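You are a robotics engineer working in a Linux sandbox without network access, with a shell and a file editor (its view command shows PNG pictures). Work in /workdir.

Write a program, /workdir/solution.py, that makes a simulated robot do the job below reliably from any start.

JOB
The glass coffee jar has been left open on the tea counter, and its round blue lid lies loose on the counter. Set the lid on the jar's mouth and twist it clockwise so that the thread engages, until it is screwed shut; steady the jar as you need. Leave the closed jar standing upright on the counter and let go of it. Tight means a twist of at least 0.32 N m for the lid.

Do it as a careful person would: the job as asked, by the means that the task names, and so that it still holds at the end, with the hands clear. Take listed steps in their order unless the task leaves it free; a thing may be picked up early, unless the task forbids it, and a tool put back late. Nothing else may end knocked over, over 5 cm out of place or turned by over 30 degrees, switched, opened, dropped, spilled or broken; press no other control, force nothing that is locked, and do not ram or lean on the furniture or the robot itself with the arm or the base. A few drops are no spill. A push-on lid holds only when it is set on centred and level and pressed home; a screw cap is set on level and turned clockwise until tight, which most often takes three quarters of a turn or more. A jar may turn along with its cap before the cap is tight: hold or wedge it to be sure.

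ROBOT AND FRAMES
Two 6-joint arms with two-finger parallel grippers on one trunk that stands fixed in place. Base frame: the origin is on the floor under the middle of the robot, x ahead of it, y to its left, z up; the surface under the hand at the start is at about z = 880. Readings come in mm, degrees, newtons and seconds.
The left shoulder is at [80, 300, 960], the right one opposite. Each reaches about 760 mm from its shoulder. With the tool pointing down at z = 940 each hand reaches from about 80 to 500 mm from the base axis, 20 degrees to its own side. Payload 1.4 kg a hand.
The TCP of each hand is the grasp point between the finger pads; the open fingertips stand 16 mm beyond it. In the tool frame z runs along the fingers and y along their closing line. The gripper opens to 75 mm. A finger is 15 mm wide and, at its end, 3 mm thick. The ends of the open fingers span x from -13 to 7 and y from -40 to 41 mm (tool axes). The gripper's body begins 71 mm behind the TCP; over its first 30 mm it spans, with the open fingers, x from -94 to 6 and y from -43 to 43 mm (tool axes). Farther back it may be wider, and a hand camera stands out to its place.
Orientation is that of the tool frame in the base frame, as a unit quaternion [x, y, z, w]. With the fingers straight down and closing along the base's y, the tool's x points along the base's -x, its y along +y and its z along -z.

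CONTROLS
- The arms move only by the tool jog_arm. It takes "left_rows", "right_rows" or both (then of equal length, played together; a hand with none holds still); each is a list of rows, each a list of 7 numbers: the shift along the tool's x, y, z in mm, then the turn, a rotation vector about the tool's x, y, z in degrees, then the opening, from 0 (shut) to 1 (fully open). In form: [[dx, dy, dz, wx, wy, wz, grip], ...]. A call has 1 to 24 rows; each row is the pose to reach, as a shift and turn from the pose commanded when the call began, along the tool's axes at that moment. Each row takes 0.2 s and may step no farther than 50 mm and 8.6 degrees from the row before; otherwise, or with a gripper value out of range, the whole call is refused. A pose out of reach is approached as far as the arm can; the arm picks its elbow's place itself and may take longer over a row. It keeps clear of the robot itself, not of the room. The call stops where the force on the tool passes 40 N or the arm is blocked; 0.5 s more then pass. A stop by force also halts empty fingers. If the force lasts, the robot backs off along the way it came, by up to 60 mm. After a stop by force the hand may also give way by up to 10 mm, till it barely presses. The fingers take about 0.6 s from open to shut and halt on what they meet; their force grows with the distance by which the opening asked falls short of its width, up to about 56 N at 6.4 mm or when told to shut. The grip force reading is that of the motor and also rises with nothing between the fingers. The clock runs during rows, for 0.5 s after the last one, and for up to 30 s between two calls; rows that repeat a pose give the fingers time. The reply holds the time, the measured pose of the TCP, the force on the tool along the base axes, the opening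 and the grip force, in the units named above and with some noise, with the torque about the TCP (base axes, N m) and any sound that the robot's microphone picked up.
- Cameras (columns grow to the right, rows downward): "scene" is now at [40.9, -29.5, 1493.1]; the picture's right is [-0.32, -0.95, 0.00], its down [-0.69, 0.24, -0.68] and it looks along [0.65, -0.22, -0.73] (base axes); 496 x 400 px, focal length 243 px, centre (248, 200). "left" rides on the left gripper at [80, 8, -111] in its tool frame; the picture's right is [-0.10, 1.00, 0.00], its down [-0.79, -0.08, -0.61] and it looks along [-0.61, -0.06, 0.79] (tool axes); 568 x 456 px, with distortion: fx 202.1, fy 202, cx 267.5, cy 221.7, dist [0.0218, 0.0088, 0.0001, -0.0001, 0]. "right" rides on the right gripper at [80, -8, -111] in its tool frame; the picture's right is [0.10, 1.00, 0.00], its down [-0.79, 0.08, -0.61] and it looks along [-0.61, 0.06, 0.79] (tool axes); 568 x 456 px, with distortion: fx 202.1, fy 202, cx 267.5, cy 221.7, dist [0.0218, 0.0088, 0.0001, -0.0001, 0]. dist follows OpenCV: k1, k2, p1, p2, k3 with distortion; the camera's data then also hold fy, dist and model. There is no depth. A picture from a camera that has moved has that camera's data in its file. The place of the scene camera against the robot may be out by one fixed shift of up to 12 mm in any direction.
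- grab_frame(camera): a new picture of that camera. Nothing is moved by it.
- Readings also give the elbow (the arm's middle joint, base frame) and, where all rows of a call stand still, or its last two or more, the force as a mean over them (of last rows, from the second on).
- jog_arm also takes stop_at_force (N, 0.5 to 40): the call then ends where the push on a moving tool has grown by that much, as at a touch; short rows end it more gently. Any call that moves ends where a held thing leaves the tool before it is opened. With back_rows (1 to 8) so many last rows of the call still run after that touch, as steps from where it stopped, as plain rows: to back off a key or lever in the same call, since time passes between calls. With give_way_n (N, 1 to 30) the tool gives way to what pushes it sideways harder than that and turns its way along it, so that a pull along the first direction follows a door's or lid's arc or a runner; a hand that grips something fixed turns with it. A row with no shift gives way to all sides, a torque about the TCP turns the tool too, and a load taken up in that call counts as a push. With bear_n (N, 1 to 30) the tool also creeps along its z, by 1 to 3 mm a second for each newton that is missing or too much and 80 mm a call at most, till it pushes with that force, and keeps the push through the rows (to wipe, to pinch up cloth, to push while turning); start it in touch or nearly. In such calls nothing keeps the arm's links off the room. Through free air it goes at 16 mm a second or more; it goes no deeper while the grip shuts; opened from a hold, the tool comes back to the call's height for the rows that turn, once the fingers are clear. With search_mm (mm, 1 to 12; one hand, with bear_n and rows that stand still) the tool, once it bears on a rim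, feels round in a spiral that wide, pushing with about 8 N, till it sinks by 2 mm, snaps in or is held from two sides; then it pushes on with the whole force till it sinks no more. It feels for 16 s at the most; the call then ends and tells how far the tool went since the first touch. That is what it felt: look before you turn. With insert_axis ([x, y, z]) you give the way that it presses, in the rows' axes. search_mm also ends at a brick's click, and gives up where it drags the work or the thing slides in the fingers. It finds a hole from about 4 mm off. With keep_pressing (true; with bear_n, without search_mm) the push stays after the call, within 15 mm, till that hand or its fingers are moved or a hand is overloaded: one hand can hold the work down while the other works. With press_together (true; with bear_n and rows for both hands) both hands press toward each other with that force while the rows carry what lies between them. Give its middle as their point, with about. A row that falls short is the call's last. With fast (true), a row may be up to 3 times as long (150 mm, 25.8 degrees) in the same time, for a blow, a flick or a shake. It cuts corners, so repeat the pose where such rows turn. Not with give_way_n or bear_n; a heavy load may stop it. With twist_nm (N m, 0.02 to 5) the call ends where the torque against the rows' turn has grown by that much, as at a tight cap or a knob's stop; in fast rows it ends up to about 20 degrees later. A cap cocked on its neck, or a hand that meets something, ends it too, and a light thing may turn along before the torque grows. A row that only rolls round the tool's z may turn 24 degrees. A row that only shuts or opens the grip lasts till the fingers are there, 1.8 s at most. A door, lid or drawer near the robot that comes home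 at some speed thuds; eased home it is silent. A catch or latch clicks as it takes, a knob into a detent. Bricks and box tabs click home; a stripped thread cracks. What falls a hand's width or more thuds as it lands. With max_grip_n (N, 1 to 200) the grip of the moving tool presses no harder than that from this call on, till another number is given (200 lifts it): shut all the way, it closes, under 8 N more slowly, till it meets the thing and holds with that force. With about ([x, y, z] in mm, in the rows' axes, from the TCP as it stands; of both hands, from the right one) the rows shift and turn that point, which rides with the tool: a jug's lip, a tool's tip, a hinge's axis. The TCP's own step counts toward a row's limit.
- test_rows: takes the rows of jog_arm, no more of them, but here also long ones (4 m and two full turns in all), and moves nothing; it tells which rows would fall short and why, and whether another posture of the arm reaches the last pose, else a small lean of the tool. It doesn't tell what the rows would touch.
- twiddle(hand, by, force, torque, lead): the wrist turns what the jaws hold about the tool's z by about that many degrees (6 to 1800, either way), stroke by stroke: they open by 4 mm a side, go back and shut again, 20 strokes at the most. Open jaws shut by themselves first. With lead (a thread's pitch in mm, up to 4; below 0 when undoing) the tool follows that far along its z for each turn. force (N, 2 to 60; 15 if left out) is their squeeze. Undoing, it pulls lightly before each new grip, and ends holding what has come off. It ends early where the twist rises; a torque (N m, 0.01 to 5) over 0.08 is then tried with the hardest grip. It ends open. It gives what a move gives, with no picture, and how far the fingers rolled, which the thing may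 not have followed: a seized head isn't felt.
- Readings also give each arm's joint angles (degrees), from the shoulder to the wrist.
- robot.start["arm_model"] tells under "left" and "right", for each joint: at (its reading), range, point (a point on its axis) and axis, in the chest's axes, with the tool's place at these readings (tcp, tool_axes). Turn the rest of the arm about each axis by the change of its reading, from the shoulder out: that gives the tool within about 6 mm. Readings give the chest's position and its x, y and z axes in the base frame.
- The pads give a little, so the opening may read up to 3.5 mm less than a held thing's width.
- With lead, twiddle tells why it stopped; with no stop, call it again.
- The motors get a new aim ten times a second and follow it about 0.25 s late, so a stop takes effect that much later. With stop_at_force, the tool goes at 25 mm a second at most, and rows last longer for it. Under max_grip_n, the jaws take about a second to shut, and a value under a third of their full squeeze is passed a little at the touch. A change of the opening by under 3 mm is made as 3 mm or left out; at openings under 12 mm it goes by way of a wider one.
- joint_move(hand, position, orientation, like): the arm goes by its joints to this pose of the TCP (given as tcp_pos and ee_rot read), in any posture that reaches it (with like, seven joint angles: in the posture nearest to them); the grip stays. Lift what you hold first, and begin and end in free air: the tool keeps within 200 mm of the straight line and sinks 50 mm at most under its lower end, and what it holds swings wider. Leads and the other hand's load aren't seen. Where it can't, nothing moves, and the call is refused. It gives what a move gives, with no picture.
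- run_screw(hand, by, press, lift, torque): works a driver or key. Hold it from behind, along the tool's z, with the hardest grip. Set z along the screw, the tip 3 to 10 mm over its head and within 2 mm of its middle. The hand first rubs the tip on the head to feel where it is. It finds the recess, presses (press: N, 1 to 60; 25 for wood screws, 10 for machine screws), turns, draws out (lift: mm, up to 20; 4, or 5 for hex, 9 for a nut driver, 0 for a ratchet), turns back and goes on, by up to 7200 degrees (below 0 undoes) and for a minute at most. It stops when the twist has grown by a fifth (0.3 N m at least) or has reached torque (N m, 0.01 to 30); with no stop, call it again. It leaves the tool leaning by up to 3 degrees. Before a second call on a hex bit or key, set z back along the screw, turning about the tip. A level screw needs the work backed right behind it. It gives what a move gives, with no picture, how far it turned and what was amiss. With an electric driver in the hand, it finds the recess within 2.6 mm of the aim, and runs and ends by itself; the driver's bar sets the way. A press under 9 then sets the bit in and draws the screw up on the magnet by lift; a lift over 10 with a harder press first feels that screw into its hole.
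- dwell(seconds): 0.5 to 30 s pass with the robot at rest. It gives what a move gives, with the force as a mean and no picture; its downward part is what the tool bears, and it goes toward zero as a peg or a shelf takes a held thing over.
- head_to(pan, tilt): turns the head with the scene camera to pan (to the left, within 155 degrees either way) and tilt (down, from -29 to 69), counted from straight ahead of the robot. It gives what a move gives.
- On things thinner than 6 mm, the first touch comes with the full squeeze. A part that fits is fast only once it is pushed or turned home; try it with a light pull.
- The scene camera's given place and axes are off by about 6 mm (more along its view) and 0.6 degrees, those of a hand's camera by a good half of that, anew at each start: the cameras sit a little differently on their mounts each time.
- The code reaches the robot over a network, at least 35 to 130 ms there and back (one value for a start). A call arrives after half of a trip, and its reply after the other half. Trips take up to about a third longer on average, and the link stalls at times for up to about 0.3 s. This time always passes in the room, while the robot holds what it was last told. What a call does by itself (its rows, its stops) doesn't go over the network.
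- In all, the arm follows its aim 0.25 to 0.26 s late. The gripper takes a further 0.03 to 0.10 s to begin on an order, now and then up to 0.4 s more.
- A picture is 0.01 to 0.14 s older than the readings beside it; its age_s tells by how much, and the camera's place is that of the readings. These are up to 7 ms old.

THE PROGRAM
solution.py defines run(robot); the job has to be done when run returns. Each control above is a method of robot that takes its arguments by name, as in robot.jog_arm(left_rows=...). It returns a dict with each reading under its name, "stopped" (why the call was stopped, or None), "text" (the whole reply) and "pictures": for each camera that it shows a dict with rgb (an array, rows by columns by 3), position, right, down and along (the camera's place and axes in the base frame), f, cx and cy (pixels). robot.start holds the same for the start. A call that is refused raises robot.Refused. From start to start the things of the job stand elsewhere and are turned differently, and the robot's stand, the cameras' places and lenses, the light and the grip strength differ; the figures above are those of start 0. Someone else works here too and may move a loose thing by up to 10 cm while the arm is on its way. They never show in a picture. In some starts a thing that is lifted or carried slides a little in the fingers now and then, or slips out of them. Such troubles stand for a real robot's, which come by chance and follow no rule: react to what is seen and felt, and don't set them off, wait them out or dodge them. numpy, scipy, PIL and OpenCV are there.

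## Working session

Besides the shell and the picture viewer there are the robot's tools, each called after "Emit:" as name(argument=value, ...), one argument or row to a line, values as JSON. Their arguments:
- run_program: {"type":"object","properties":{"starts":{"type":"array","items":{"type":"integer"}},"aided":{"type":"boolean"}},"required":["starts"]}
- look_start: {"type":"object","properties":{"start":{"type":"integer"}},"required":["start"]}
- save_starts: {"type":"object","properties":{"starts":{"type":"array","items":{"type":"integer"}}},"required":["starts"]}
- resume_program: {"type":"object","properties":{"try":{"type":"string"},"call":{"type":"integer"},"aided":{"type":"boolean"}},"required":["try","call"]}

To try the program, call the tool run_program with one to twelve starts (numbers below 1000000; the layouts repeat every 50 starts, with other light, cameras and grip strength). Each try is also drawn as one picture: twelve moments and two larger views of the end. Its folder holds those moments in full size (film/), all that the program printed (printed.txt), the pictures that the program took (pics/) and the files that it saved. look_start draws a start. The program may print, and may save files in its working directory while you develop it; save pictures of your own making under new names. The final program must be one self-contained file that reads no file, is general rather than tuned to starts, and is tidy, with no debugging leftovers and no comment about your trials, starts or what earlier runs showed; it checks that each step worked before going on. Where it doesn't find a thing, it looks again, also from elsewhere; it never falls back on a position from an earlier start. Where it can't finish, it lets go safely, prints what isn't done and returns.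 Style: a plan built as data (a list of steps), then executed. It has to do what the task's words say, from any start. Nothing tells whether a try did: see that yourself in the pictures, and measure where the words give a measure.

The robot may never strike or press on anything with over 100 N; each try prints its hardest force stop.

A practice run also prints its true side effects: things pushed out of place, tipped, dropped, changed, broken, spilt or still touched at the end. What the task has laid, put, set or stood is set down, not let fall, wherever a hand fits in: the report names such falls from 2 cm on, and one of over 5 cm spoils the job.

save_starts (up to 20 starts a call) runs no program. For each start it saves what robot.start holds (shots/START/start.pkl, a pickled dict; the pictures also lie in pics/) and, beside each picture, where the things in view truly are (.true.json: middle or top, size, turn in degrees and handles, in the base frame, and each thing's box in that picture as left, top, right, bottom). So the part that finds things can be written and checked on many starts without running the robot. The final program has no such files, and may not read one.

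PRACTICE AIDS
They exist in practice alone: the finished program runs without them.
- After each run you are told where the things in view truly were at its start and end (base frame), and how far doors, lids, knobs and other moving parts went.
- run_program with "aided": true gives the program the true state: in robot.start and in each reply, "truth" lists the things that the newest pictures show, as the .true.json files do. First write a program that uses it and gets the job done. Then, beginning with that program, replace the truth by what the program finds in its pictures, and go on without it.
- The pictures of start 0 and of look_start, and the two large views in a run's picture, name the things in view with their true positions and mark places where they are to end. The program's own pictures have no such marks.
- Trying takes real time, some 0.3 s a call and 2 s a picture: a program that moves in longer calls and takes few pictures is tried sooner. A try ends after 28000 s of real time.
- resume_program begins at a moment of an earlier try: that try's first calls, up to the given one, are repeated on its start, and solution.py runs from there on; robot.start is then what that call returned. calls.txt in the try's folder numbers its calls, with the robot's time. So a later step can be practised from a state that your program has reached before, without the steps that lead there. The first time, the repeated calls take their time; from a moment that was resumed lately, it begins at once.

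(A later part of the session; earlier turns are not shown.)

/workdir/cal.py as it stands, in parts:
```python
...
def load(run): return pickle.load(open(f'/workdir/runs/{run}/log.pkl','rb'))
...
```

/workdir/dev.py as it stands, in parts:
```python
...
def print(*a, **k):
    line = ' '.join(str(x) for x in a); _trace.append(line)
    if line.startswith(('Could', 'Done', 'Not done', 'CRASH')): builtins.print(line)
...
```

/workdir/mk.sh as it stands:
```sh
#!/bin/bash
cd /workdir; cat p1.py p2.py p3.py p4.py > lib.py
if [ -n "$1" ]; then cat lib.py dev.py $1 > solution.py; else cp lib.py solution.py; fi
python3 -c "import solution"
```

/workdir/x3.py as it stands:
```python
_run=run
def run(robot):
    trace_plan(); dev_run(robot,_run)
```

```bash
cd /workdir && cat > t40.py <<'E'
import pickle,glob,sys,numpy as np
np.set_printoptions(precision=2,suppress=True,linewidth=200)
for d in sorted([d for a in sys.argv[1:] for d in glob.glob(f'runs/{a}*')]):
    M=pickle.load(open(d+'/moves.pkl','rb'))
    sc=[m for m in M if m['step']=='screw_lid']
    if not sc: continue
    L=np.array([m['rd']['left_moment'][2] for m in sc]); R=-np.array([m['rd']['right_moment'][2] for m in sc])
    turning=np.array([m['push']>0 and m['rd']['left_finger_gap']<68 for m in sc])
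    n=len(sc); free=turning&(np.arange(n)<n*0.5)
    T=(L+R)/2; k=T.argmax()
    print(d[5:],'free L %.2f±%.2f R %.2f±%.2f'%(L[free].mean(),L[free].std(),R[free].mean(),R[free].std()),' peak L %.2f R %.2f'%(L[k],R[k]),' net L %.2f R %.2f'%(L[k]-L[free].mean(),R[k]-R[free].mean()), 'last',T[turning][-9:])
E
python3 t40.py 027 028 031
```

```text
027_start31 free L 0.07±0.03 R 0.03±0.06  peak L 0.63 R 0.53  net L 0.56 R 0.50 last [-0.    0.07  0.21  0.27  0.44  0.42  0.46  0.42  0.58]
027_start50 free L 0.10±0.03 R 0.06±0.05  peak L 0.63 R 0.47  net L 0.53 R 0.41 last [0.12 0.12 0.27 0.28 0.33 0.43 0.41 0.49 0.55]
027_start51 free L 0.11±0.03 R 0.06±0.04  peak L 0.63 R 0.45  net L 0.52 R 0.39 last [0.06 0.04 0.21 0.12 0.41 0.52 0.41 0.44 0.54]
027_start52 free L 0.09±0.06 R 0.06±0.04  peak L 0.66 R 0.46  net L 0.57 R 0.40 last [0.03 0.07 0.21 0.24 0.2  0.28 0.35 0.49 0.56]
027_start53 free L 0.11±0.03 R 0.06±0.06  peak L 0.60 R 0.51  net L 0.49 R 0.45 last [0.07 0.08 0.12 0.24 0.32 0.28 0.45 0.47 0.55]
027_start54 free L 0.09±0.04 R 0.02±0.05  peak L 0.63 R 0.45  net L 0.54 R 0.43 last [0.06 0.24 0.22 0.27 0.34 0.42 0.45 0.54 0.52]
027_start55 free L 0.11±0.03 R 0.03±0.06  peak L 0.64 R 0.44  net L 0.53 R 0.41 last [0.07 0.11 0.1  0.06 0.2  0.36 0.35 0.52 0.54]
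027_start56 free L 0.11±0.05 R 0.04±0.06  peak L 0.67 R 0.45  net L 0.56 R 0.41 last [0.1  0.11 0.07 0.07 0.11 0.34 0.45 0.56 0.5 ]
027_start57 free L 0.10±0.04 R 0.08±0.03  peak L 0.62 R 0.48  net L 0.52 R 0.40 last [0.06 0.06 0.23 0.27 0.33 0.36 0.39 0.51 0.55]
027_start58 free L 0.11±0.03 R 0.02±0.04  peak L 0.90 R 0.64  net L 0.79 R 0.62 last [0.2  0.21 0.32 0.43 0.42 0.45 0.49 0.44 0.77]
027_start59 free L 0.11±0.02 R 0.06±0.07  peak L 0.64 R 0.45  net L 0.53 R 0.39 last [0.07 0.12 0.15 0.42 0.43 0.44 0.43 0.55 0.54]
027_start60 free L 0.08±0.03 R 0.06±0.04  peak L 0.63 R 0.46  net L 0.55 R 0.40 last [0.07 0.07 0.11 0.29 0.34 0.34 0.49 0.35 0.55]
028_start61 free L 0.10±0.03 R 0.03±0.05  peak L 0.63 R 0.48  net L 0.53 R 0.45 last [0.08 0.12 0.04 0.16 0.19 0.45 0.55 0.43 0.46]
028_start62 free L 0.11±0.09 R 0.05±0.08  peak L 0.61 R 0.45  net L 0.50 R 0.40 last [0.21 0.32 0.24 0.36 0.34 0.43 0.53 0.41 0.51]
028_start63 free L 0.10±0.04 R 0.07±0.05  peak L 0.61 R 0.40  net L 0.51 R 0.33 last [0.11 0.1  0.11 0.08 0.18 0.38 0.49 0.45 0.51]
028_start64 free L 0.11±0.03 R 0.04±0.05  peak L 0.56 R 0.42  net L 0.45 R 0.38 last [0.12 0.08 0.14 0.32 0.21 0.36 0.49 0.39 0.49]
028_start65 free L 0.10±0.03 R 0.05±0.05  peak L 0.68 R 0.46  net L 0.58 R 0.41 last [0.03 0.01 0.02 0.11 0.28 0.3  0.42 0.46 0.57]
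028_start66 free L 0.12±0.04 R 0.05±0.06  peak L 0.62 R 0.55  net L 0.50 R 0.50 last [0.1  0.06 0.33 0.34 0.38 0.39 0.4  0.58 0.52]
028_start67 free L 0.08±0.05 R 0.03±0.06  peak L 0.55 R 0.38  net L 0.47 R 0.35 last [0.06 0.07 0.07 0.14 0.24 0.31 0.35 0.46 0.47]
028_start68 free L 0.11±0.02 R 0.06±0.06  peak L 0.58 R 0.44  net L 0.47 R 0.38 last [0.12 0.09 0.28 0.34 0.4  0.46 0.43 0.43 0.51]
028_start69 free L 0.10±0.02 R 0.04±0.05  peak L 0.60 R 0.43  net L 0.50 R 0.39 last [0.07 0.12 0.01 0.13 0.31 0.37 0.39 0.47 0.52]
028_start70 free L 0.11±0.03 R 0.06±0.04  peak L 0.62 R 0.38  net L 0.51 R 0.32 last [0.05 0.1  0.09 0.35 0.41 0.37 0.43 0.5  0.48]
028_start71 free L 0.08±0.00 R 0.00±0.02  peak L 0.08 R 0.03  net L 0.00 R 0.03 last [0.04 0.02 0.06]
028_start72 free L 0.09±0.03 R 0.05±0.04  peak L 0.62 R 0.51  net L 0.53 R 0.46 last [0.1  0.05 0.1  0.17 0.33 0.4  0.56 0.39 0.51]
031_start77 free L 0.12±0.04 R 0.03±0.05  peak L 0.57 R 0.40  net L 0.45 R 0.37 last [0.09 0.09 0.08 0.13 0.34 0.31 0.34 0.47 0.48]
031_start78 free L 0.10±0.03 R 0.05±0.05  peak L 0.64 R 0.44  net L 0.54 R 0.39 last [0.09 0.12 0.2  0.41 0.34 0.4  0.43 0.54 0.52]
031_start79 free L 0.11±0.04 R 0.05±0.05  peak L 0.62 R 0.49  net L 0.51 R 0.44 last [0.12 0.04 0.11 0.16 0.17 0.38 0.48 0.43 0.55]
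```

```bash
cd /workdir && ./mk.sh && wc -l solution.py && grep -nE "truth|pickle|open\(|DEV|import os" solution.py; python3 -m pyflakes solution.py 2>&1 | head; md5sum solution.py
```

```text
1042 solution.py
python3.13: No module named pyflakes
cd489bce46ce72ee43a1c5661541056a  solution.py
```

Emit:
run_program(
  starts=[80,81,82,84,85,86,88,89],
)

```text
start 80: the program ran to its end; ended at 212 s after 143 calls; force stops 0; side effects: none; picture: runs/033_start80/film.png
truly, at the start (base frame, mm): coffee jar middle [528.0, -141.0, 961.0], turned -64.0 degrees; lid middle [573.0, 88.0, 893.0], turned -4.0 degrees; microwave door middle [389.0, -644.0, 1021.0], turned to 0.0 degrees (shut 0.0, open 100.0); tea counter drawer 1 middle [656.0, -98.0, 710.0], slid to 0.0 (shut 0.0, open 391.0); kettle switch middle [740.0, 560.0, 918.0], turned to 0.0 degrees (shut 0.0, open 14.0); kitchen sponge middle [845.0, -312.0, 900.0]
truly, at the end (base frame, mm): coffee jar middle [523.0, -143.0, 961.0], turned -67.0 degrees; lid middle [523.0, -143.0, 1034.0], turned 61.0 degrees; microwave door middle [389.0, -644.0, 1021.0], turned to 0.0 degrees (shut 0.0, open 100.0); microwave turntable middle [553.0, -665.0, 928.0], turned to 0.0 degrees (shut 0.0, open 90.0)
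truly, parts that move: microwave door turns from 0 (shut) to 100 (open) degrees: 0 at the start, 0 to 0 on the way, 0 at the end; tea counter drawer 1 slides from 0 (shut) to 391 (open) mm: 0 at the start, 0 to 0 on the way, 0 at the end; kettle switch turns from 0 (shut) to 14 (open) degrees: 0 at the start, 0 to 0 on the way, 0 at the end; microwave turntable turns from 0 (shut) to 90 (open) degrees: 0 at the start, 0 to 0 on the way, 0 at the end; tea counter drawer 2 slides from 0 (shut) to 391 (open) mm: -0 at the start, -0 to -0 on the way, -0 at the end
Done: the lid is screwed tight and the jar stands on the counter.

start 81: the program ran to its end; ended at 253 s after 165 calls; force stops 0; side effects: none; picture: runs/033_start81/film.png
truly, at the start (base frame, mm): coffee jar middle [548.0, -144.0, 961.0], turned -121.0 degrees; lid middle [595.0, 46.0, 893.0], turned -4.0 degrees; tea counter drawer 1 middle [677.0, -141.0, 710.0], slid to 0.0 (shut 0.0, open 391.0); microwave door middle [407.0, -686.0, 1021.0], turned to 0.0 degrees (shut 0.0, open 100.0); kettle switch middle [765.0, 517.0, 918.0], turned to 0.0 degrees (shut 0.0, open 14.0)
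truly, at the end (base frame, mm): coffee jar middle [539.0, -147.0, 961.0], turned -120.0 degrees; lid middle [539.0, -147.0, 1034.0], turned 70.0 degrees; microwave door middle [407.0, -686.0, 1021.0], turned to 0.0 degrees (shut 0.0, open 100.0)
truly, parts that move: tea counter drawer 1 slides from 0 (shut) to 391 (open) mm: 0 at the start, 0 to 0 on the way, 0 at the end; microwave door turns from 0 (shut) to 100 (open) degrees: 0 at the start, 0 to 0 on the way, 0 at the end; kettle switch turns from 0 (shut) to 14 (open) degrees: 0 at the start, 0 to 0 on the way, 0 at the end; tea counter drawer 2 slides from 0 (shut) to 391 (open) mm: -0 at the start, -0 to -0 on the way, -0 at the end; kettle lid turns from 0 (shut) to 82 (open) degrees: -0 at the start, -0 to -0 on the way, -0 at the end
Done: the lid is screwed tight and the jar stands on the counter.

start 82: the program ran to its end; ended at 195 s after 137 calls; force stops 0; side effects: none; picture: runs/033_start82/film.png
truly, at the start (base frame, mm): coffee jar middle [595.0, -58.0, 961.0], turned -62.0 degrees; lid middle [617.0, 78.0, 893.0], turned -1.0 degrees; microwave door middle [470.0, -663.0, 1021.0], turned to 0.0 degrees (shut 0.0, open 100.0); tea counter drawer 1 middle [709.0, -103.0, 710.0], slid to 0.0 (shut 0.0, open 391.0); kettle switch middle [760.0, 558.0, 918.0], turned to 0.0 degrees (shut 0.0, open 14.0)
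truly, at the end (base frame, mm): coffee jar middle [576.0, 107.0, 961.0], turned -49.0 degrees; lid middle [576.0, 107.0, 1034.0], turned 98.0 degrees; microwave door middle [470.0, -663.0, 1021.0], turned to 0.0 degrees (shut 0.0, open 100.0)
truly, parts that move: microwave door turns from 0 (shut) to 100 (open) degrees: 0 at the start, 0 to 0 on the way, 0 at the end; tea counter drawer 1 slides from 0 (shut) to 391 (open) mm: 0 at the start, 0 to 0 on the way, 0 at the end; kettle switch turns from 0 (shut) to 14 (open) degrees: 0 at the start, 0 to 0 on the way, 0 at the end; tea counter drawer 2 slides from 0 (shut) to 391 (open) mm: -0 at the start, -0 to -0 on the way, -0 at the end
Done: the lid is screwed tight and the jar stands on the counter.

start 84: the program ran to its end; ended at 228 s after 152 calls; force stops 0; side effects: none; picture: runs/033_start84/film.png
truly, at the start (base frame, mm): coffee jar middle [561.0, -192.0, 961.0], turned 29.0 degrees; tea counter drawer 1 middle [702.0, -193.0, 710.0], slid to 0.0 (shut 0.0, open 391.0); lid middle [626.0, -4.0, 893.0], turned -6.0 degrees; kettle switch middle [810.0, 461.0, 918.0], turned to 0.0 degrees (shut 0.0, open 14.0); microwave door middle [416.0, -730.0, 1021.0], turned to 0.0 degrees (shut 0.0, open 100.0)
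truly, at the end (base frame, mm): coffee jar middle [566.0, -192.0, 961.0], turned 27.0 degrees; lid middle [566.0, -192.0, 1034.0], turned 69.0 degrees; microwave door middle [416.0, -730.0, 1021.0], turned to 0.0 degrees (shut 0.0, open 100.0)
truly, parts that move: tea counter drawer 1 slides from 0 (shut) to 391 (open) mm: 0 at the start, 0 to 0 on the way, 0 at the end; kettle switch turns from 0 (shut) to 14 (open) degrees: 0 at the start, 0 to 0 on the way, 0 at the end; microwave door turns from 0 (shut) to 100 (open) degrees: 0 at the start, 0 to 0 on the way, 0 at the end; tea counter drawer 2 slides from 0 (shut) to 391 (open) mm: -0 at the start, -0 to -0 on the way, -0 at the end; kettle lid turns from 0 (shut) to 82 (open) degrees: -0 at the start, -0 to -0 on the way, -0 at the end
Done: the lid is screwed tight and the jar stands on the counter.

start 85: the program ran to its end; ended at 235 s after 162 calls; force stops 0; side effects: none; picture: runs/033_start85/film.png
truly, at the start (base frame, mm): coffee jar middle [585.0, -44.0, 961.0], turned 112.0 degrees; lid middle [618.0, 85.0, 893.0], turned 4.0 degrees; kettle switch middle [714.0, 576.0, 918.0], turned to 0.0 degrees (shut 0.0, open 14.0); microwave door middle [544.0, -667.0, 1021.0], turned to 0.0 degrees (shut 0.0, open 100.0); tea counter drawer 1 middle [727.0, -87.0, 710.0], slid to 0.0 (shut 0.0, open 391.0)
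truly, at the end (base frame, mm): coffee jar middle [591.0, -45.0, 961.0], turned 111.0 degrees; lid middle [591.0, -45.0, 1034.0], turned 83.0 degrees; microwave door middle [544.0, -667.0, 1021.0], turned to 0.0 degrees (shut 0.0, open 100.0)
truly, parts that move: kettle switch turns from 0 (shut) to 14 (open) degrees: 0 at the start, 0 to 0 on the way, 0 at the end; microwave door turns from 0 (shut) to 100 (open) degrees: 0 at the start, 0 to 0 on the way, 0 at the end; tea counter drawer 1 slides from 0 (shut) to 391 (open) mm: 0 at the start, 0 to 0 on the way, 0 at the end; tea counter drawer 2 slides from 0 (shut) to 391 (open) mm: -0 at the start, -0 to -0 on the way, -0 at the end; kettle lid turns from 0 (shut) to 82 (open) degrees: -0 at the start, -0 to -0 on the way, -0 at the end
Done: the lid is screwed tight and the jar stands on the counter.

start 86: the program ran to its end; ended at 213 s after 143 calls; force stops 0; side effects: none; picture: runs/033_start86/film.png
truly, at the start (base frame, mm): coffee jar middle [484.0, -130.0, 961.0], turned -94.0 degrees; lid middle [568.0, 73.0, 893.0], turned -5.0 degrees; tea counter drawer 1 middle [648.0, -115.0, 710.0], slid to 0.0 (shut 0.0, open 391.0); microwave door middle [374.0, -657.0, 1021.0], turned to 0.0 degrees (shut 0.0, open 100.0); kettle switch middle [742.0, 542.0, 918.0], turned to 0.0 degrees (shut 0.0, open 14.0); kitchen sponge middle [835.0, -331.0, 900.0]
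truly, at the end (base frame, mm): coffee jar middle [516.0, -134.0, 961.0], turned -94.0 degrees; lid middle [516.0, -134.0, 1034.0], turned 68.0 degrees; microwave door middle [374.0, -657.0, 1021.0], turned to 0.0 degrees (shut 0.0, open 100.0); microwave turntable middle [538.0, -680.0, 928.0], turned to 0.0 degrees (shut 0.0, open 90.0)
truly, parts that move: tea counter drawer 1 slides from 0 (shut) to 391 (open) mm: 0 at the start, 0 to 0 on the way, 0 at the end; microwave door turns from 0 (shut) to 100 (open) degrees: 0 at the start, 0 to 0 on the way, 0 at the end; kettle switch turns from 0 (shut) to 14 (open) degrees: 0 at the start, 0 to 0 on the way, 0 at the end; microwave turntable turns from 0 (shut) to 90 (open) degrees: 0 at the start, 0 to 0 on the way, 0 at the end; tea counter drawer 2 slides from 0 (shut) to 391 (open) mm: -0 at the start, -0 to -0 on the way, -0 at the end
Done: the lid is screwed tight and the jar stands on the counter.

start 88: the program ran to its end; ended at 184 s after 131 calls; force stops 0; side effects: none; picture: runs/033_start88/film.png
truly, at the start (base frame, mm): coffee jar middle [565.0, -37.0, 961.0], turned -52.0 degrees; lid middle [592.0, 129.0, 893.0], turned 6.0 degrees; microwave door middle [543.0, -624.0, 1021.0], turned to 0.0 degrees (shut 0.0, open 100.0); kettle switch middle [671.0, 624.0, 918.0], turned to 0.0 degrees (shut 0.0, open 14.0); tea counter drawer 1 middle [707.0, -39.0, 710.0], slid to 0.0 (shut 0.0, open 391.0)
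truly, at the end (base frame, mm): coffee jar middle [555.0, 95.0, 961.0], turned -34.0 degrees; lid middle [555.0, 95.0, 1034.0], turned 97.0 degrees; microwave door middle [543.0, -624.0, 1021.0], turned to 0.0 degrees (shut 0.0, open 100.0)
truly, parts that move: microwave door turns from 0 (shut) to 100 (open) degrees: 0 at the start, 0 to 0 on the way, 0 at the end; kettle switch turns from 0 (shut) to 14 (open) degrees: 0 at the start, 0 to 0 on the way, 0 at the end; tea counter drawer 1 slides from 0 (shut) to 391 (open) mm: 0 at the start, 0 to 0 on the way, 0 at the end; tea counter drawer 2 slides from 0 (shut) to 391 (open) mm: -0 at the start, -0 to -0 on the way, -0 at the end
Done: the lid is screwed tight and the jar stands on the counter.

start 89: the program ran to its end; ended at 186 s after 137 calls; force stops 0; side effects: none; picture: runs/033_start89/film.png
truly, at the start (base frame, mm): coffee jar middle [500.0, -8.0, 961.0], turned -106.0 degrees; lid middle [568.0, 81.0, 893.0], turned -3.0 degrees; tea counter drawer 1 middle [653.0, -104.0, 710.0], slid to 0.0 (shut 0.0, open 391.0); microwave door middle [394.0, -654.0, 1021.0], turned to 0.0 degrees (shut 0.0, open 100.0); kettle switch middle [728.0, 556.0, 918.0], turned to 0.0 degrees (shut 0.0, open 14.0)
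truly, at the end (base frame, mm): coffee jar middle [522.0, 15.0, 961.0], turned -107.0 degrees; microwave door middle [394.0, -654.0, 1021.0], turned to 0.0 degrees (shut 0.0, open 100.0); lid middle [522.0, 15.0, 1034.0], turned 77.0 degrees; microwave turntable middle [559.0, -672.0, 928.0], turned to 0.0 degrees (shut 0.0, open 90.0)
truly, parts that move: tea counter drawer 1 slides from 0 (shut) to 391 (open) mm: 0 at the start, 0 to 0 on the way, 0 at the end; microwave door turns from 0 (shut) to 100 (open) degrees: 0 at the start, 0 to 0 on the way, 0 at the end; kettle switch turns from 0 (shut) to 14 (open) degrees: 0 at the start, 0 to 0 on the way, 0 at the end; microwave turntable turns from 0 (shut) to 90 (open) degrees: 0 at the start, 0 to 0 on the way, 0 at the end; tea counter drawer 2 slides from 0 (shut) to 391 (open) mm: -0 at the start, -0 to -0 on the way, -0 at the end
Done: the lid is screwed tight and the jar stands on the counter.
```

View /workdir/runs/033_start81/film.png

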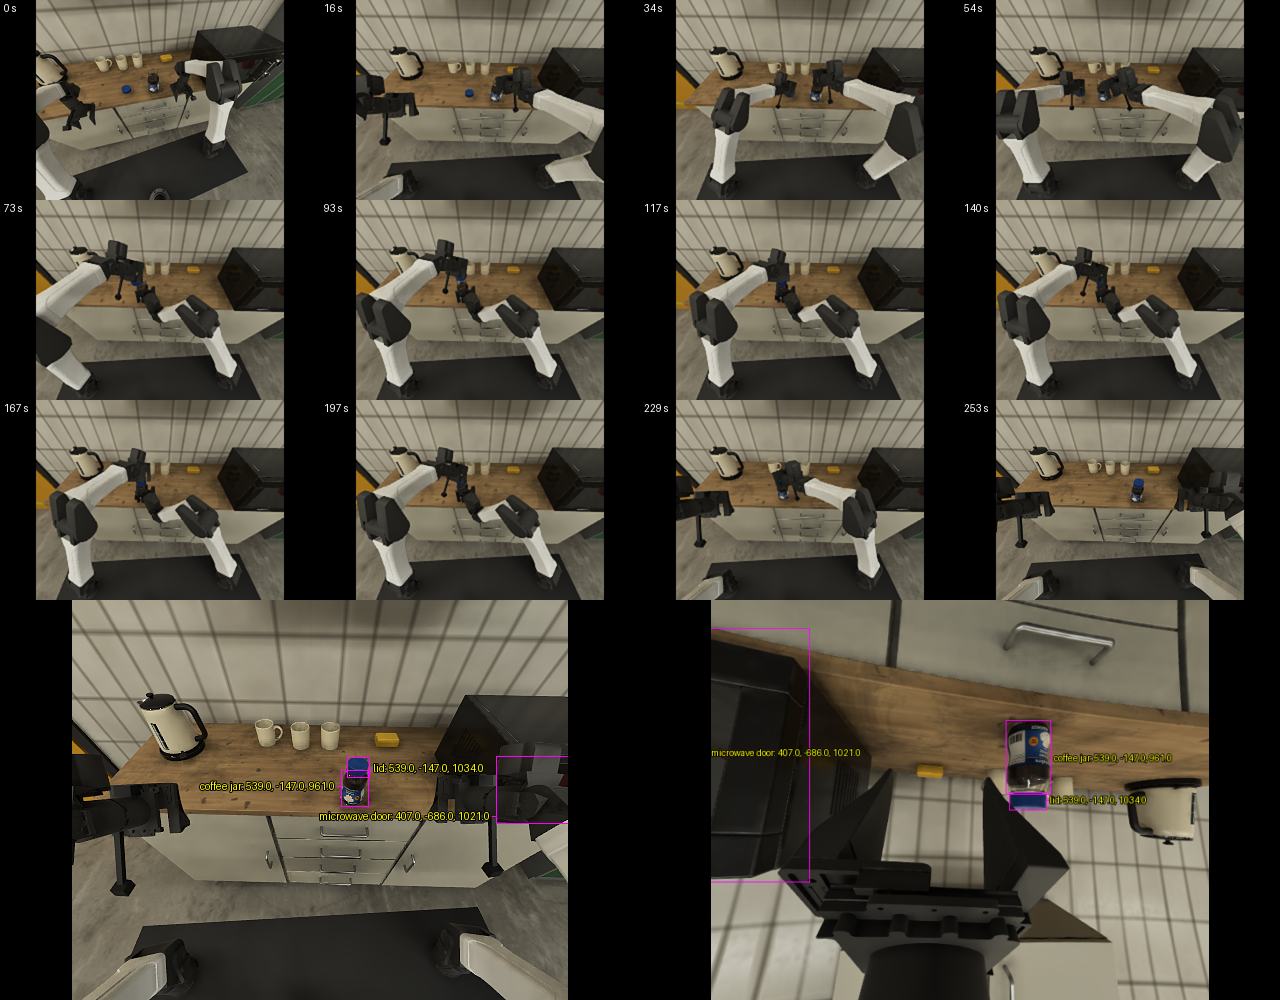

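```bash
cd /workdir; cp solution.py solution_v5.py; python3 slips.py 2>/dev/null | tail -30; cat slips.py
```

```text
from cal import *
import glob,sys
for d in sorted(d for a in sys.argv[1:] for d in glob.glob(f'runs/{a}*')):
    try: M=pickle.load(open(d+'/moves.pkl','rb'))
    except Exception: continue
    for i,m in enumerate(M):
        if m['rd']['stopped'] and m['truth']:
            J=m['truth']['coffee jar']; c=np.array(J['centre']); rd=m['rd']
            q=joint_angles('right',np.array(rd['right_tcp_pos']),Rot.from_quat(rd['right_ee_rot']))[0]; p,t=tool_pose('right',q+m['offsets']); p=p+m.get('shift',0)
            a=unit(t.apply(UP)*FLAT); B=np.array([a,np.cross(UP,a),UP]); L=[x for x in M[i+1:i+12] if x['step']=='let_go']
            print(d[5:].replace('_start',':'),m['step'][:5],rd['stopped'][11:18],'gap %.0f'%rd['right_finger_gap'],'tcp-rim',(B@(p-c*FLAT-1043*UP)).round(),'tilt',J['tilt'],max(x['truth']['coffee jar']['tilt'] for x in L),'moved',(B@(np.array(L[-1]['truth']['coffee jar']['centre'])-c)).round())
```

```bash
cd /workdir && ./mk.sh x3.py
```

```text
(no output)
```

Emit:
run_program(
  starts=[1000,2351,4702,7053,10404,23755,48106,90457,133808,271159,508510,946861],
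  aided=true,
)

```text
start 1000: the program ran to its end; ended at 206 s after 137 calls; force stops 0; side effects: none; picture: runs/034_start1000/film.png
truly, at the start (base frame, mm): coffee jar middle [550.0, -88.0, 961.0], turned -63.0 degrees; lid middle [590.0, 23.0, 893.0], turned -7.0 degrees; tea counter drawer 1 middle [664.0, -167.0, 710.0], slid to 0.0 (shut 0.0, open 391.0); microwave door middle [371.0, -700.0, 1021.0], turned to 0.0 degrees (shut 0.0, open 100.0); kettle switch middle [780.0, 486.0, 918.0], turned to 0.0 degrees (shut 0.0, open 14.0); mug middle [849.0, -250.0, 927.0], turned -42.0 degrees
truly, at the end (base frame, mm): coffee jar middle [553.0, 50.0, 961.0], turned -57.0 degrees; lid middle [553.0, 50.0, 1034.0], turned 76.0 degrees; microwave door middle [371.0, -700.0, 1021.0], turned to 0.0 degrees (shut 0.0, open 100.0)
truly, parts that move: tea counter drawer 1 slides from 0 (shut) to 391 (open) mm: 0 at the start, 0 to 0 on the way, 0 at the end; microwave door turns from 0 (shut) to 100 (open) degrees: 0 at the start, 0 to 0 on the way, 0 at the end; kettle switch turns from 0 (shut) to 14 (open) degrees: 0 at the start, 0 to 0 on the way, 0 at the end; tea counter drawer 2 slides from 0 (shut) to 391 (open) mm: -0 at the start, -0 to -0 on the way, -0 at the end; kettle lid turns from 0 (shut) to 82 (open) degrees: -0 at the start, -0 to -0 on the way, -0 at the end
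Done: the lid is screwed tight and the jar stands on the counter.

start 2351: the program ran to its end; ended at 199 s after 137 calls; force stops 0; side effects: none; picture: runs/034_start2351/film.png
truly, at the start (base frame, mm): coffee jar middle [588.0, -52.0, 961.0], turned -170.0 degrees; lid middle [640.0, 64.0, 893.0], turned -3.0 degrees; microwave door middle [465.0, -672.0, 1021.0], turned to 0.0 degrees (shut 0.0, open 100.0); tea counter drawer 1 middle [725.0, -122.0, 710.0], slid to 0.0 (shut 0.0, open 391.0)
truly, at the end (base frame, mm): coffee jar middle [605.0, 79.0, 961.0], turned -159.0 degrees; microwave door middle [465.0, -672.0, 1021.0], turned to 0.0 degrees (shut 0.0, open 100.0); lid middle [605.0, 79.0, 1034.0], turned 96.0 degrees
truly, parts that move: microwave door turns from 0 (shut) to 100 (open) degrees: 0 at the start, 0 to 0 on the way, 0 at the end; tea counter drawer 1 slides from 0 (shut) to 391 (open) mm: 0 at the start, 0 to 0 on the way, 0 at the end; tea counter drawer 2 slides from 0 (shut) to 391 (open) mm: -0 at the start, -0 to -0 on the way, -0 at the end; kettle switch turns from 0 (shut) to 14 (open) degrees: 0 at the start, 0 to 0 on the way, 0 at the end; kettle lid turns from 0 (shut) to 82 (open) degrees: -0 at the start, -0 to -0 on the way, -0 at the end
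Done: the lid is screwed tight and the jar stands on the counter.

start 4702: the program ran to its end; ended at 234 s after 152 calls; force stops 0; side effects: none; picture: runs/034_start4702/film.png
truly, at the start (base frame, mm): coffee jar middle [595.0, -164.0, 961.0], turned 165.0 degrees; lid middle [626.0, 117.0, 893.0], turned 2.0 degrees; microwave door middle [524.0, -632.0, 1021.0], turned to 0.0 degrees (shut 0.0, open 100.0); tea counter drawer 1 middle [729.0, -59.0, 710.0], slid to 0.0 (shut 0.0, open 391.0)
truly, at the end (base frame, mm): coffee jar middle [599.0, -167.0, 961.0], turned 168.0 degrees; lid middle [599.0, -167.0, 1034.0], turned 76.0 degrees; microwave door middle [524.0, -632.0, 1021.0], turned to 0.0 degrees (shut 0.0, open 100.0)
truly, parts that move: microwave door turns from 0 (shut) to 100 (open) degrees: 0 at the start, 0 to 0 on the way, 0 at the end; tea counter drawer 1 slides from 0 (shut) to 391 (open) mm: 0 at the start, 0 to 0 on the way, 0 at the end; tea counter drawer 2 slides from 0 (shut) to 391 (open) mm: -0 at the start, -0 to -0 on the way, -0 at the end; kettle switch turns from 0 (shut) to 14 (open) degrees: 0 at the start, 0 to 0 on the way, 0 at the end; kettle lid turns from 0 (shut) to 82 (open) degrees: -0 at the start, -0 to -0 on the way, -0 at the end
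Done: the lid is screwed tight and the jar stands on the counter.

start 7053: the program ran to its end; ended at 226 s after 151 calls; force stops 0; side effects: none; picture: runs/034_start7053/film.png
truly, at the start (base frame, mm): coffee jar middle [553.0, -98.0, 961.0], turned 47.0 degrees; lid middle [594.0, 19.0, 893.0], turned -4.0 degrees; tea counter drawer 1 middle [677.0, -167.0, 710.0], slid to 0.0 (shut 0.0, open 391.0); kettle switch middle [759.0, 491.0, 918.0], turned to 0.0 degrees (shut 0.0, open 14.0); microwave door middle [413.0, -714.0, 1021.0], turned to 0.0 degrees (shut 0.0, open 100.0)
truly, at the end (base frame, mm): coffee jar middle [553.0, -99.0, 961.0], turned 45.0 degrees; lid middle [553.0, -99.0, 1034.0], turned 75.0 degrees; microwave door middle [413.0, -714.0, 1021.0], turned to 0.0 degrees (shut 0.0, open 100.0)
truly, parts that move: tea counter drawer 1 slides from 0 (shut) to 391 (open) mm: 0 at the start, 0 to 0 on the way, 0 at the end; kettle switch turns from 0 (shut) to 14 (open) degrees: 0 at the start, 0 to 0 on the way, 0 at the end; microwave door turns from 0 (shut) to 100 (open) degrees: 0 at the start, 0 to 0 on the way, 0 at the end; tea counter drawer 2 slides from 0 (shut) to 391 (open) mm: -0 at the start, -0 to -0 on the way, -0 at the end; kettle lid turns from 0 (shut) to 82 (open) degrees: -0 at the start, -0 to -0 on the way, -0 at the end
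Done: the lid is screwed tight and the jar stands on the counter.

start 10404: the program ran to its end; ended at 221 s after 149 calls; force stops 0; side effects: none; picture: runs/034_start10404/film.png
truly, at the start (base frame, mm): coffee jar middle [570.0, -154.0, 961.0], turned 14.0 degrees; lid middle [592.0, 127.0, 893.0], turned 3.0 degrees; microwave door middle [505.0, -624.0, 1021.0], turned to 0.0 degrees (shut 0.0, open 100.0); tea counter drawer 1 middle [698.0, -47.0, 710.0], slid to 0.0 (shut 0.0, open 391.0); kettle switch middle [696.0, 616.0, 918.0], turned to 0.0 degrees (shut 0.0, open 14.0)
truly, at the end (base frame, mm): coffee jar middle [572.0, -149.0, 961.0], turned 13.0 degrees; lid middle [572.0, -149.0, 1034.0], turned 73.0 degrees; microwave door middle [505.0, -624.0, 1021.0], turned to 0.0 degrees (shut 0.0, open 100.0)
truly, parts that move: microwave door turns from 0 (shut) to 100 (open) degrees: 0 at the start, 0 to 0 on the way, 0 at the end; tea counter drawer 1 slides from 0 (shut) to 391 (open) mm: 0 at the start, 0 to 0 on the way, 0 at the end; kettle switch turns from 0 (shut) to 14 (open) degrees: 0 at the start, 0 to 0 on the way, 0 at the end; tea counter drawer 2 slides from 0 (shut) to 391 (open) mm: -0 at the start, -0 to -0 on the way, -0 at the end
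Done: the lid is screwed tight and the jar stands on the counter.

start 23755: the program ran to its end; ended at 326 s after 232 calls; force stops 0; side effects: none; picture: runs/034_start23755/film.png
truly, at the start (base frame, mm): coffee jar middle [600.0, -22.0, 961.0], turned 7.0 degrees; lid middle [632.0, 125.0, 893.0], turned 0.0 degrees; microwave door middle [504.0, -619.0, 1021.0], turned to 0.0 degrees (shut 0.0, open 100.0)
truly, at the end (base frame, mm): coffee jar middle [594.0, 101.0, 961.0], turned 18.0 degrees; microwave door middle [504.0, -619.0, 1021.0], turned to 0.0 degrees (shut 0.0, open 100.0); lid middle [594.0, 101.0, 1034.0], turned 85.0 degrees
truly, parts that move: microwave door turns from 0 (shut) to 100 (open) degrees: 0 at the start, 0 to 0 on the way, 0 at the end; tea counter drawer 1 slides from 0 (shut) to 391 (open) mm: 0 at the start, 0 to 0 on the way, 0 at the end; tea counter drawer 2 slides from 0 (shut) to 391 (open) mm: -0 at the start, -0 to -0 on the way, -0 at the end; kettle switch turns from 0 (shut) to 14 (open) degrees: 0 at the start, 0 to 0 on the way, 0 at the end
Could not stand the jar between the hands: stopped in row 10 (right hand): the held thing left the tool; the commanded pose is now the measured one.
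Could not stand the jar between the hands: stopped in row 6 (right hand): the held thing left the tool; the commanded pose is now the measured one.
Could not stand the jar between the hands: stopped in row 7 (right hand): the held thing left the tool; the commanded pose is now the measured one.
Done: the lid is screwed tight and the jar stands on the counter.

start 48106: the program ran to its end; ended at 181 s after 127 calls; force stops 0; side effects: none; picture: runs/034_start48106/film.png
truly, at the start (base frame, mm): coffee jar middle [500.0, -96.0, 961.0], turned -30.0 degrees; lid middle [552.0, 63.0, 893.0], turned 1.0 degrees; tea counter drawer 1 middle [650.0, -115.0, 710.0], slid to 0.0 (shut 0.0, open 391.0); kettle switch middle [680.0, 547.0, 918.0], turned to 0.0 degrees (shut 0.0, open 14.0); microwave door middle [430.0, -682.0, 1021.0], turned to 0.0 degrees (shut 0.0, open 100.0); mug middle [840.0, 229.0, 927.0], turned -86.0 degrees
truly, at the end (base frame, mm): coffee jar middle [515.0, 7.0, 961.0], turned -22.0 degrees; microwave door middle [430.0, -682.0, 1021.0], turned to 0.0 degrees (shut 0.0, open 100.0); lid middle [515.0, 7.0, 1034.0], turned 89.0 degrees; kettle switch middle [680.0, 547.0, 918.0], turned to 0.0 degrees (shut 0.0, open 14.0)
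truly, parts that move: tea counter drawer 1 slides from 0 (shut) to 391 (open) mm: 0 at the start, 0 to 0 on the way, 0 at the end; kettle switch turns from 0 (shut) to 14 (open) degrees: 0 at the start, 0 to 0 on the way, 0 at the end; microwave door turns from 0 (shut) to 100 (open) degrees: 0 at the start, 0 to 0 on the way, 0 at the end; tea counter drawer 2 slides from 0 (shut) to 391 (open) mm: -0 at the start, -0 to -0 on the way, -0 at the end
Done: the lid is screwed tight and the jar stands on the counter.

start 90457: the program ran to its end; ended at 179 s after 127 calls; force stops 0; side effects: none; picture: runs/034_start90457/film.png
truly, at the start (base frame, mm): coffee jar middle [535.0, -28.0, 961.0], turned -122.0 degrees; lid middle [561.0, 141.0, 893.0], turned 6.0 degrees; microwave door middle [509.0, -613.0, 1021.0], turned to 0.0 degrees (shut 0.0, open 100.0); tea counter drawer 1 middle [675.0, -28.0, 710.0], slid to 0.0 (shut 0.0, open 391.0); mug middle [829.0, 358.0, 927.0], turned -81.0 degrees; mug middle [844.0, 220.0, 927.0], turned 3.0 degrees
truly, at the end (base frame, mm): coffee jar middle [528.0, 38.0, 961.0], turned -117.0 degrees; microwave door middle [509.0, -613.0, 1021.0], turned to 0.0 degrees (shut 0.0, open 100.0); lid middle [528.0, 38.0, 1034.0], turned 87.0 degrees
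truly, parts that move: microwave door turns from 0 (shut) to 100 (open) degrees: 0 at the start, 0 to 0 on the way, 0 at the end; tea counter drawer 1 slides from 0 (shut) to 391 (open) mm: 0 at the start, 0 to 0 on the way, 0 at the end; tea counter drawer 2 slides from 0 (shut) to 391 (open) mm: -0 at the start, -0 to -0 on the way, -0 at the end; kettle switch turns from 0 (shut) to 14 (open) degrees: 0 at the start, 0 to 0 on the way, 0 at the end
Done: the lid is screwed tight and the jar stands on the counter.

start 133808: the program ran to its end; ended at 219 s after 145 calls; force stops 0; side effects: none; picture: runs/034_start133808/film.png
truly, at the start (base frame, mm): coffee jar middle [508.0, -269.0, 961.0], turned -159.0 degrees; lid middle [596.0, 17.0, 893.0], turned -6.0 degrees; kettle switch middle [777.0, 483.0, 918.0], turned to 0.0 degrees (shut 0.0, open 14.0); tea counter drawer 1 middle [673.0, -172.0, 710.0], slid to 0.0 (shut 0.0, open 391.0); microwave door middle [390.0, -710.0, 1021.0], turned to 0.0 degrees (shut 0.0, open 100.0)
truly, at the end (base frame, mm): coffee jar middle [527.0, -274.0, 961.0], turned -160.0 degrees; lid middle [527.0, -274.0, 1034.0], turned 57.0 degrees; microwave door middle [390.0, -710.0, 1021.0], turned to 0.0 degrees (shut 0.0, open 100.0)
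truly, parts that move: kettle switch turns from 0 (shut) to 14 (open) degrees: 0 at the start, 0 to 0 on the way, 0 at the end; tea counter drawer 1 slides from 0 (shut) to 391 (open) mm: 0 at the start, 0 to 0 on the way, 0 at the end; microwave door turns from 0 (shut) to 100 (open) degrees: 0 at the start, 0 to 0 on the way, 0 at the end; tea counter drawer 2 slides from 0 (shut) to 391 (open) mm: -0 at the start, -0 to -0 on the way, -0 at the end; kettle lid turns from 0 (shut) to 82 (open) degrees: -0 at the start, -0 to -0 on the way, -0 at the end
Done: the lid is screwed tight and the jar stands on the counter.

start 271159: the program ran to its end; ended at 211 s after 144 calls; force stops 0; side effects: none; picture: runs/034_start271159/film.png
truly, at the start (base frame, mm): coffee jar middle [579.0, -143.0, 961.0], turned -166.0 degrees; lid middle [565.0, 110.0, 893.0], turned 7.0 degrees; microwave door middle [520.0, -645.0, 1021.0], turned to 0.0 degrees (shut 0.0, open 100.0); kettle switch middle [642.0, 604.0, 918.0], turned to 0.0 degrees (shut 0.0, open 14.0); tea counter drawer 1 middle [681.0, -58.0, 710.0], slid to 0.0 (shut 0.0, open 391.0)
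truly, at the end (base frame, mm): coffee jar middle [555.0, -148.0, 961.0], turned -165.0 degrees; lid middle [555.0, -148.0, 1034.0], turned 72.0 degrees; microwave door middle [520.0, -645.0, 1021.0], turned to 0.0 degrees (shut 0.0, open 100.0); kettle switch middle [642.0, 604.0, 918.0], turned to 0.0 degrees (shut 0.0, open 14.0)
truly, parts that move: microwave door turns from 0 (shut) to 100 (open) degrees: 0 at the start, 0 to 0 on the way, 0 at the end; kettle switch turns from 0 (shut) to 14 (open) degrees: 0 at the start, 0 to 0 on the way, 0 at the end; tea counter drawer 1 slides from 0 (shut) to 391 (open) mm: 0 at the start, 0 to 0 on the way, 0 at the end; tea counter drawer 2 slides from 0 (shut) to 391 (open) mm: -0 at the start, -0 to -0 on the way, -0 at the end
Done: the lid is screwed tight and the jar stands on the counter.

start 508510: the program ran to its end; ended at 226 s after 150 calls; force stops 0; side effects: none; picture: runs/034_start508510/film.png
truly, at the start (base frame, mm): coffee jar middle [595.0, -130.0, 961.0], turned 88.0 degrees; lid middle [617.0, 76.0, 893.0], turned 1.0 degrees; microwave door middle [493.0, -669.0, 1021.0], turned to 0.0 degrees (shut 0.0, open 100.0); tea counter drawer 1 middle [715.0, -103.0, 710.0], slid to 0.0 (shut 0.0, open 391.0); kettle switch middle [746.0, 560.0, 918.0], turned to 0.0 degrees (shut 0.0, open 14.0)
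truly, at the end (base frame, mm): coffee jar middle [578.0, -133.0, 961.0], turned 88.0 degrees; lid middle [578.0, -133.0, 1034.0], turned 74.0 degrees; microwave door middle [493.0, -669.0, 1021.0], turned to 0.0 degrees (shut 0.0, open 100.0)
truly, parts that move: microwave door turns from 0 (shut) to 100 (open) degrees: 0 at the start, 0 to 0 on the way, 0 at the end; tea counter drawer 1 slides from 0 (shut) to 391 (open) mm: 0 at the start, 0 to 0 on the way, 0 at the end; kettle switch turns from 0 (shut) to 14 (open) degrees: 0 at the start, 0 to 0 on the way, 0 at the end; tea counter drawer 2 slides from 0 (shut) to 391 (open) mm: -0 at the start, -0 to -0 on the way, -0 at the end; kettle lid turns from 0 (shut) to 82 (open) degrees: -0 at the start, -0 to -0 on the way, -0 at the end
Done: the lid is screwed tight and the jar stands on the counter.

start 946861: the program ran to its end; ended at 240 s after 158 calls; force stops 0; side effects: none; picture: runs/034_start946861/film.png
truly, at the start (base frame, mm): coffee jar middle [614.0, -175.0, 961.0], turned -46.0 degrees; lid middle [643.0, 120.0, 893.0], turned 3.0 degrees; microwave door middle [554.0, -630.0, 1021.0], turned to 0.0 degrees (shut 0.0, open 100.0)
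truly, at the end (base frame, mm): coffee jar middle [623.0, -181.0, 961.0], turned -44.0 degrees; lid middle [623.0, -181.0, 1034.0], turned 67.0 degrees; microwave door middle [554.0, -630.0, 1021.0], turned to 0.0 degrees (shut 0.0, open 100.0)
truly, parts that move: microwave door turns from 0 (shut) to 100 (open) degrees: 0 at the start, 0 to 0 on the way, 0 at the end; tea counter drawer 1 slides from 0 (shut) to 391 (open) mm: 0 at the start, 0 to 0 on the way, 0 at the end; tea counter drawer 2 slides from 0 (shut) to 391 (open) mm: -0 at the start, -0 to -0 on the way, -0 at the end; kettle switch turns from 0 (shut) to 14 (open) degrees: 0 at the start, 0 to 0 on the way, 0 at the end; kettle lid turns from 0 (shut) to 82 (open) degrees: -0 at the start, -0 to -0 on the way, -0 at the end
Done: the lid is screwed tight and the jar stands on the counter.
```

```bash
cd /workdir && python3 summ.py 034; python3 slips.py 02 03; echo; for d in runs/02[2-9]* runs/03*; do n=$(grep -c "left the tool\|no proper hold" $d/printed.txt); echo -n "${d#runs/}:$n "; done | sed 's/_start/:/g'
```

```text
034_start1000 OK t204 waist 73.6 pushed 2 looks 4 hooks 1 gapend 73.2 Tmax 0.57 seatz 1039 turned 270 (max 270) tilt 1 q tnJ 0.60 tlL 1.00 twJ 0.55 slL 1.00 slJ 0.30
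034_start2351 OK t198 waist 73.9 pushed 0 looks 2 hooks 1 gapend 73.7 Tmax 0.57 seatz 1037 turned 269 (max 269) tilt 1 q tnJ 0.48 tlL 1.00 twJ 0.60 slL 0.90 slJ 0.44
034_start4702 OK t233 waist 72.2 pushed 3 looks 4 hooks 1 gapend 72.0 Tmax 0.59 seatz 1037 turned 261 (max 261) tilt 1 q tnJ 0.52 tlL 0.98 twJ 0.57 slL 0.86 slJ 0.43 tnJ 0.51
034_start7053 OK t224 waist 73.5 pushed 2 looks 3 hooks 1 gapend 73.5 Tmax 0.55 seatz 1038 turned 266 (max 267) tilt 1 q tnJ 0.70 tlL 1.00 twJ 0.59 slL 0.96 slJ 0.37 tnJ 0.55
034_start10404 OK t219 waist 73.2 pushed 1 looks 6 hooks 1 gapend 73.2 Tmax 0.54 seatz 1037 turned 262 (max 263) tilt 1 q tnJ 0.53 tlL 1.00 twJ 0.48 slL 0.94 slJ 0.48 tnJ 0.64
034_start23755 OK t324 waist 73.6 pushed 1 looks 2 hooks 1 gapend 73.3 Tmax 0.52 seatz 1039 turned 271 (max 272) tilt 1 q tnJ 0.47 tlL 0.98 twJ 0.52 slL 0.88 slJ 0.48
       Could not stand the jar between the hands: stopped in row 10 (right hand): the held thing left the tool; the commanded pose is now the measured one.
       Could not stand the jar between the hands: stopped in row 6 (right hand): the held thing left the tool; the commanded pose is now the measured one.
       Could not stand the jar between the hands: stopped in row 7 (right hand): the held thing left the tool; the commanded pose is now the measured one.
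034_start48106 OK t179 waist 72.2 pushed 2 looks 3 hooks 1 gapend 72.2 Tmax 0.52 seatz 1037 turned 264 (max 264) tilt 1 q tnJ 0.64 tlL 0.94 twJ 0.58 slL 0.82 slJ 0.45
034_start90457 OK t177 waist 74.1 pushed 1 looks 3 hooks 1 gapend 73.9 Tmax 0.55 seatz 1037 turned 265 (max 265) tilt 1 q tnJ 0.57 tlL 1.00 twJ 0.49 slL 0.98 slJ 0.33
034_start133808 OK t218 waist 74.2 pushed 1 looks 3 hooks 1 gapend 73.9 Tmax 0.55 seatz 1037 turned 266 (max 266) tilt 1 q tnJ 0.64 tlL 1.00 twJ 0.54 slL 0.88 slJ 0.29 tnJ 0.54
034_start271159 OK t209 waist 73.5 pushed 0 looks 2 hooks 1 gapend 73.5 Tmax 0.51 seatz 1037 turned 269 (max 269) tilt 1 q tnJ 0.58 tlL 1.00 twJ 0.53 slL 0.92 slJ 0.44 tnJ 0.56
034_start508510 OK t224 waist 73.7 pushed 1 looks 2 hooks 1 gapend 73.7 Tmax 0.56 seatz 1037 turned 268 (max 269) tilt 1 q tnJ 0.50 tlL 1.00 twJ 0.53 slL 0.84 slJ 0.48 tnJ 0.41
034_start946861 OK t238 waist 73.1 pushed 2 looks 5 hooks 1 gapend 72.4 Tmax 0.56 seatz 1039 turned 267 (max 268) tilt 0 q tnJ 0.52 tlL 0.98 twJ 0.49 slL 0.86 slJ 0.40 tnJ 0.36
020:2 bring row 10  gap 0 tcp-rim [24. 33. 55.] tilt 0 0 moved [ -1. -15.   0.]
020:2 bring row 7 ( gap 0 tcp-rim [28. 31. 49.] tilt 0 0 moved [-4. -8.  0.]
020:3 make_ row 3 ( gap 0 tcp-rim [  0. -28.  53.] tilt 0 0 moved [1. 6. 0.]
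021:11 bring row 7 ( gap 0 tcp-rim [24. 38. 53.] tilt 0 0 moved [ -2. -14.   0.]
021:14 bring row 6 ( gap 0 tcp-rim [20. 35. 56.] tilt 0 5 moved [-20. -12.   0.]
021:14 bring row 5 ( gap 0 tcp-rim [11.  5. 50.] tilt 0 1 moved [0. 0. 0.]
022:19 bring row 16  gap 0 tcp-rim [16. 45. 52.] tilt 0 32 moved [123383. -66043. -60891.]
022:21 make_ row 1 ( gap 0 tcp-rim [24. -6. 47.] tilt 0 1 moved [1. 2. 0.]
022:21 take_ row 1 ( gap 72 tcp-rim [  -9.   -4. -104.] tilt 5 0 moved [-15. -42.  -3.]
025:17 bring row 14  gap 0 tcp-rim [34. 18. 52.] tilt 0 0 moved [0. 0. 0.]
025:17 bring row 6 ( gap 0 tcp-rim [36. 16. 54.] tilt 0 0 moved [0. 0. 0.]
025:17 bring row 6 ( gap 0 tcp-rim [28. 16. 54.] tilt 0 0 moved [0. 0. 0.]
025:19 put_j row 11  gap 0 tcp-rim [-19. -14.  57.] tilt 0 0 moved [0. 0. 0.]
025:19 put_j row 2 ( gap 0 tcp-rim [-7.  6. 65.] tilt 0 0 moved [0. 0. 0.]
025:28 bring row 6 ( gap 0 tcp-rim [47. 19. 46.] tilt 0 0 moved [0. 0. 0.]
025:29 put_j row 7 ( gap 0 tcp-rim [  4. -21.  52.] tilt 0 0 moved [0. 0. 0.]
025:29 put_j row 2 ( gap 0 tcp-rim [20.  3. 57.] tilt 0 0 moved [0. 0. 0.]
025:29 put_j row 17  gap 0 tcp-rim [ 15. -28.  45.] tilt 0 0 moved [0. 0. 0.]
025:30 bring row 1 ( gap 0 tcp-rim [24. -3. 38.] tilt 0 0 moved [0. 0. 0.]
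025:31 put_j row 14  gap 0 tcp-rim [  8. -22.  50.] tilt 0 0 moved [0. 0. 0.]
026:39 make_ row 2 ( gap 0 tcp-rim [20. -4. 54.] tilt 0 0 moved [0. 0. 0.]
026:39 make_ row 6 ( gap 0 tcp-rim [  3. -26.  47.] tilt 0 0 moved [0. 0. 0.]
027:31 bring row 12  gap 0 tcp-rim [27. 24. 55.] tilt 0 0 moved [0. 0. 0.]
027:51 bring row 17  gap 0 tcp-rim [28. 18. 70.] tilt 0 0 moved [0. 0. 0.]
027:52 put_j row 15  gap 0 tcp-rim [  7. -31.  65.] tilt 0 0 moved [0. 0. 0.]
027:54 bring row 2 ( gap 0 tcp-rim [18. -5. 61.] tilt 0 0 moved [0. 0. 0.]
027:54 put_j row 16  gap 0 tcp-rim [  9. -29.  57.] tilt 0 0 moved [0. 0. 0.]
028:68 put_j row 20  gap 0 tcp-rim [ 11. -27.  42.] tilt 0 0 moved [0. 0. 0.]
028:70 make_ row 2 ( gap 0 tcp-rim [16. -3. 56.] tilt 0 0 moved [0. 0. 0.]
028:70 make_ row 7 ( gap 0 tcp-rim [  2. -19.  68.] tilt 0 0 moved [0. 0. 0.]
028:71 make_ row 5 ( gap 0 tcp-rim [ 12. -20.  55.] tilt 0 0 moved [0. 0. 0.]
028:71 bring row 14  gap 0 tcp-rim [34. 21. 65.] tilt 0 0 moved [0. 0. 0.]
029:71 bring row 20  gap 0 tcp-rim [33. 21. 67.] tilt 0 0 moved [0. 0. 0.]
030:75 bring row 11  gap 0 tcp-rim [35. 25. 49.] tilt 0 0 moved [0. 0. 0.]
034:23755 bring row 10  gap 0 tcp-rim [19. 30. 69.] tilt 0 0 moved [0. 0. 0.]
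034:23755 bring row 6 ( gap 0 tcp-rim [24. 24. 72.] tilt 0 0 moved [0. 0. 0.]
034:23755 bring row 7 ( gap 0 tcp-rim [ 9.  5. 54.] tilt 0 0 moved [0. 0. 0.]

022:16:0 022:17:0 022:18:0 022:19:1 022:20:0 022:21:3 022:22:0 022:23:0 022:24:0 022:25:0 022:26:0 022:27:0 023:17:0 023:19:0 023:21:0 023:28:0 023:29:0 023:30:0 023:31:0 023:32:0 023:33:0 023:34:0 023:35:0 023:37:0 024:21:0 024:33:0 025:17:3 025:19:2 025:28:1 025:29:3 025:30:1 025:31:1 025:32:0 025:34:0 025:35:0 025:36:0 025:37:0 025:38:0 026:19:0 026:31:0 026:39:2 027:31:1 027:50:0 027:51:1 027:52:1 027:53:0 027:54:2 027:55:0 027:56:0 027:57:0 027:58:0 027:59:0 027:60:0 028:61:0 028:62:0 028:63:0 028:64:0 028:65:0 028:66:0 028:67:0 028:68:1 028:69:0 028:70:2 028:71:3 028:72:0 029:66:0 029:71:1 029:73:0 030:66:0 030:74:0 030:75:1 030:76:0 030:83:0 030:87:0 031:77:0 031:78:0 031:79:0 032:66:0 033:80:0 033:81:0 033:82:0 033:84:0 033:85:0 033:86:0 033:88:0 033:89:0 034:1000:0 034:10404:0 034:133808:0 034:2351:0 034:23755:3 034:271159:0 034:4702:0 034:48106:0 034:508510:0 034:7053:0 034:90457:0 034:946861:0 
```

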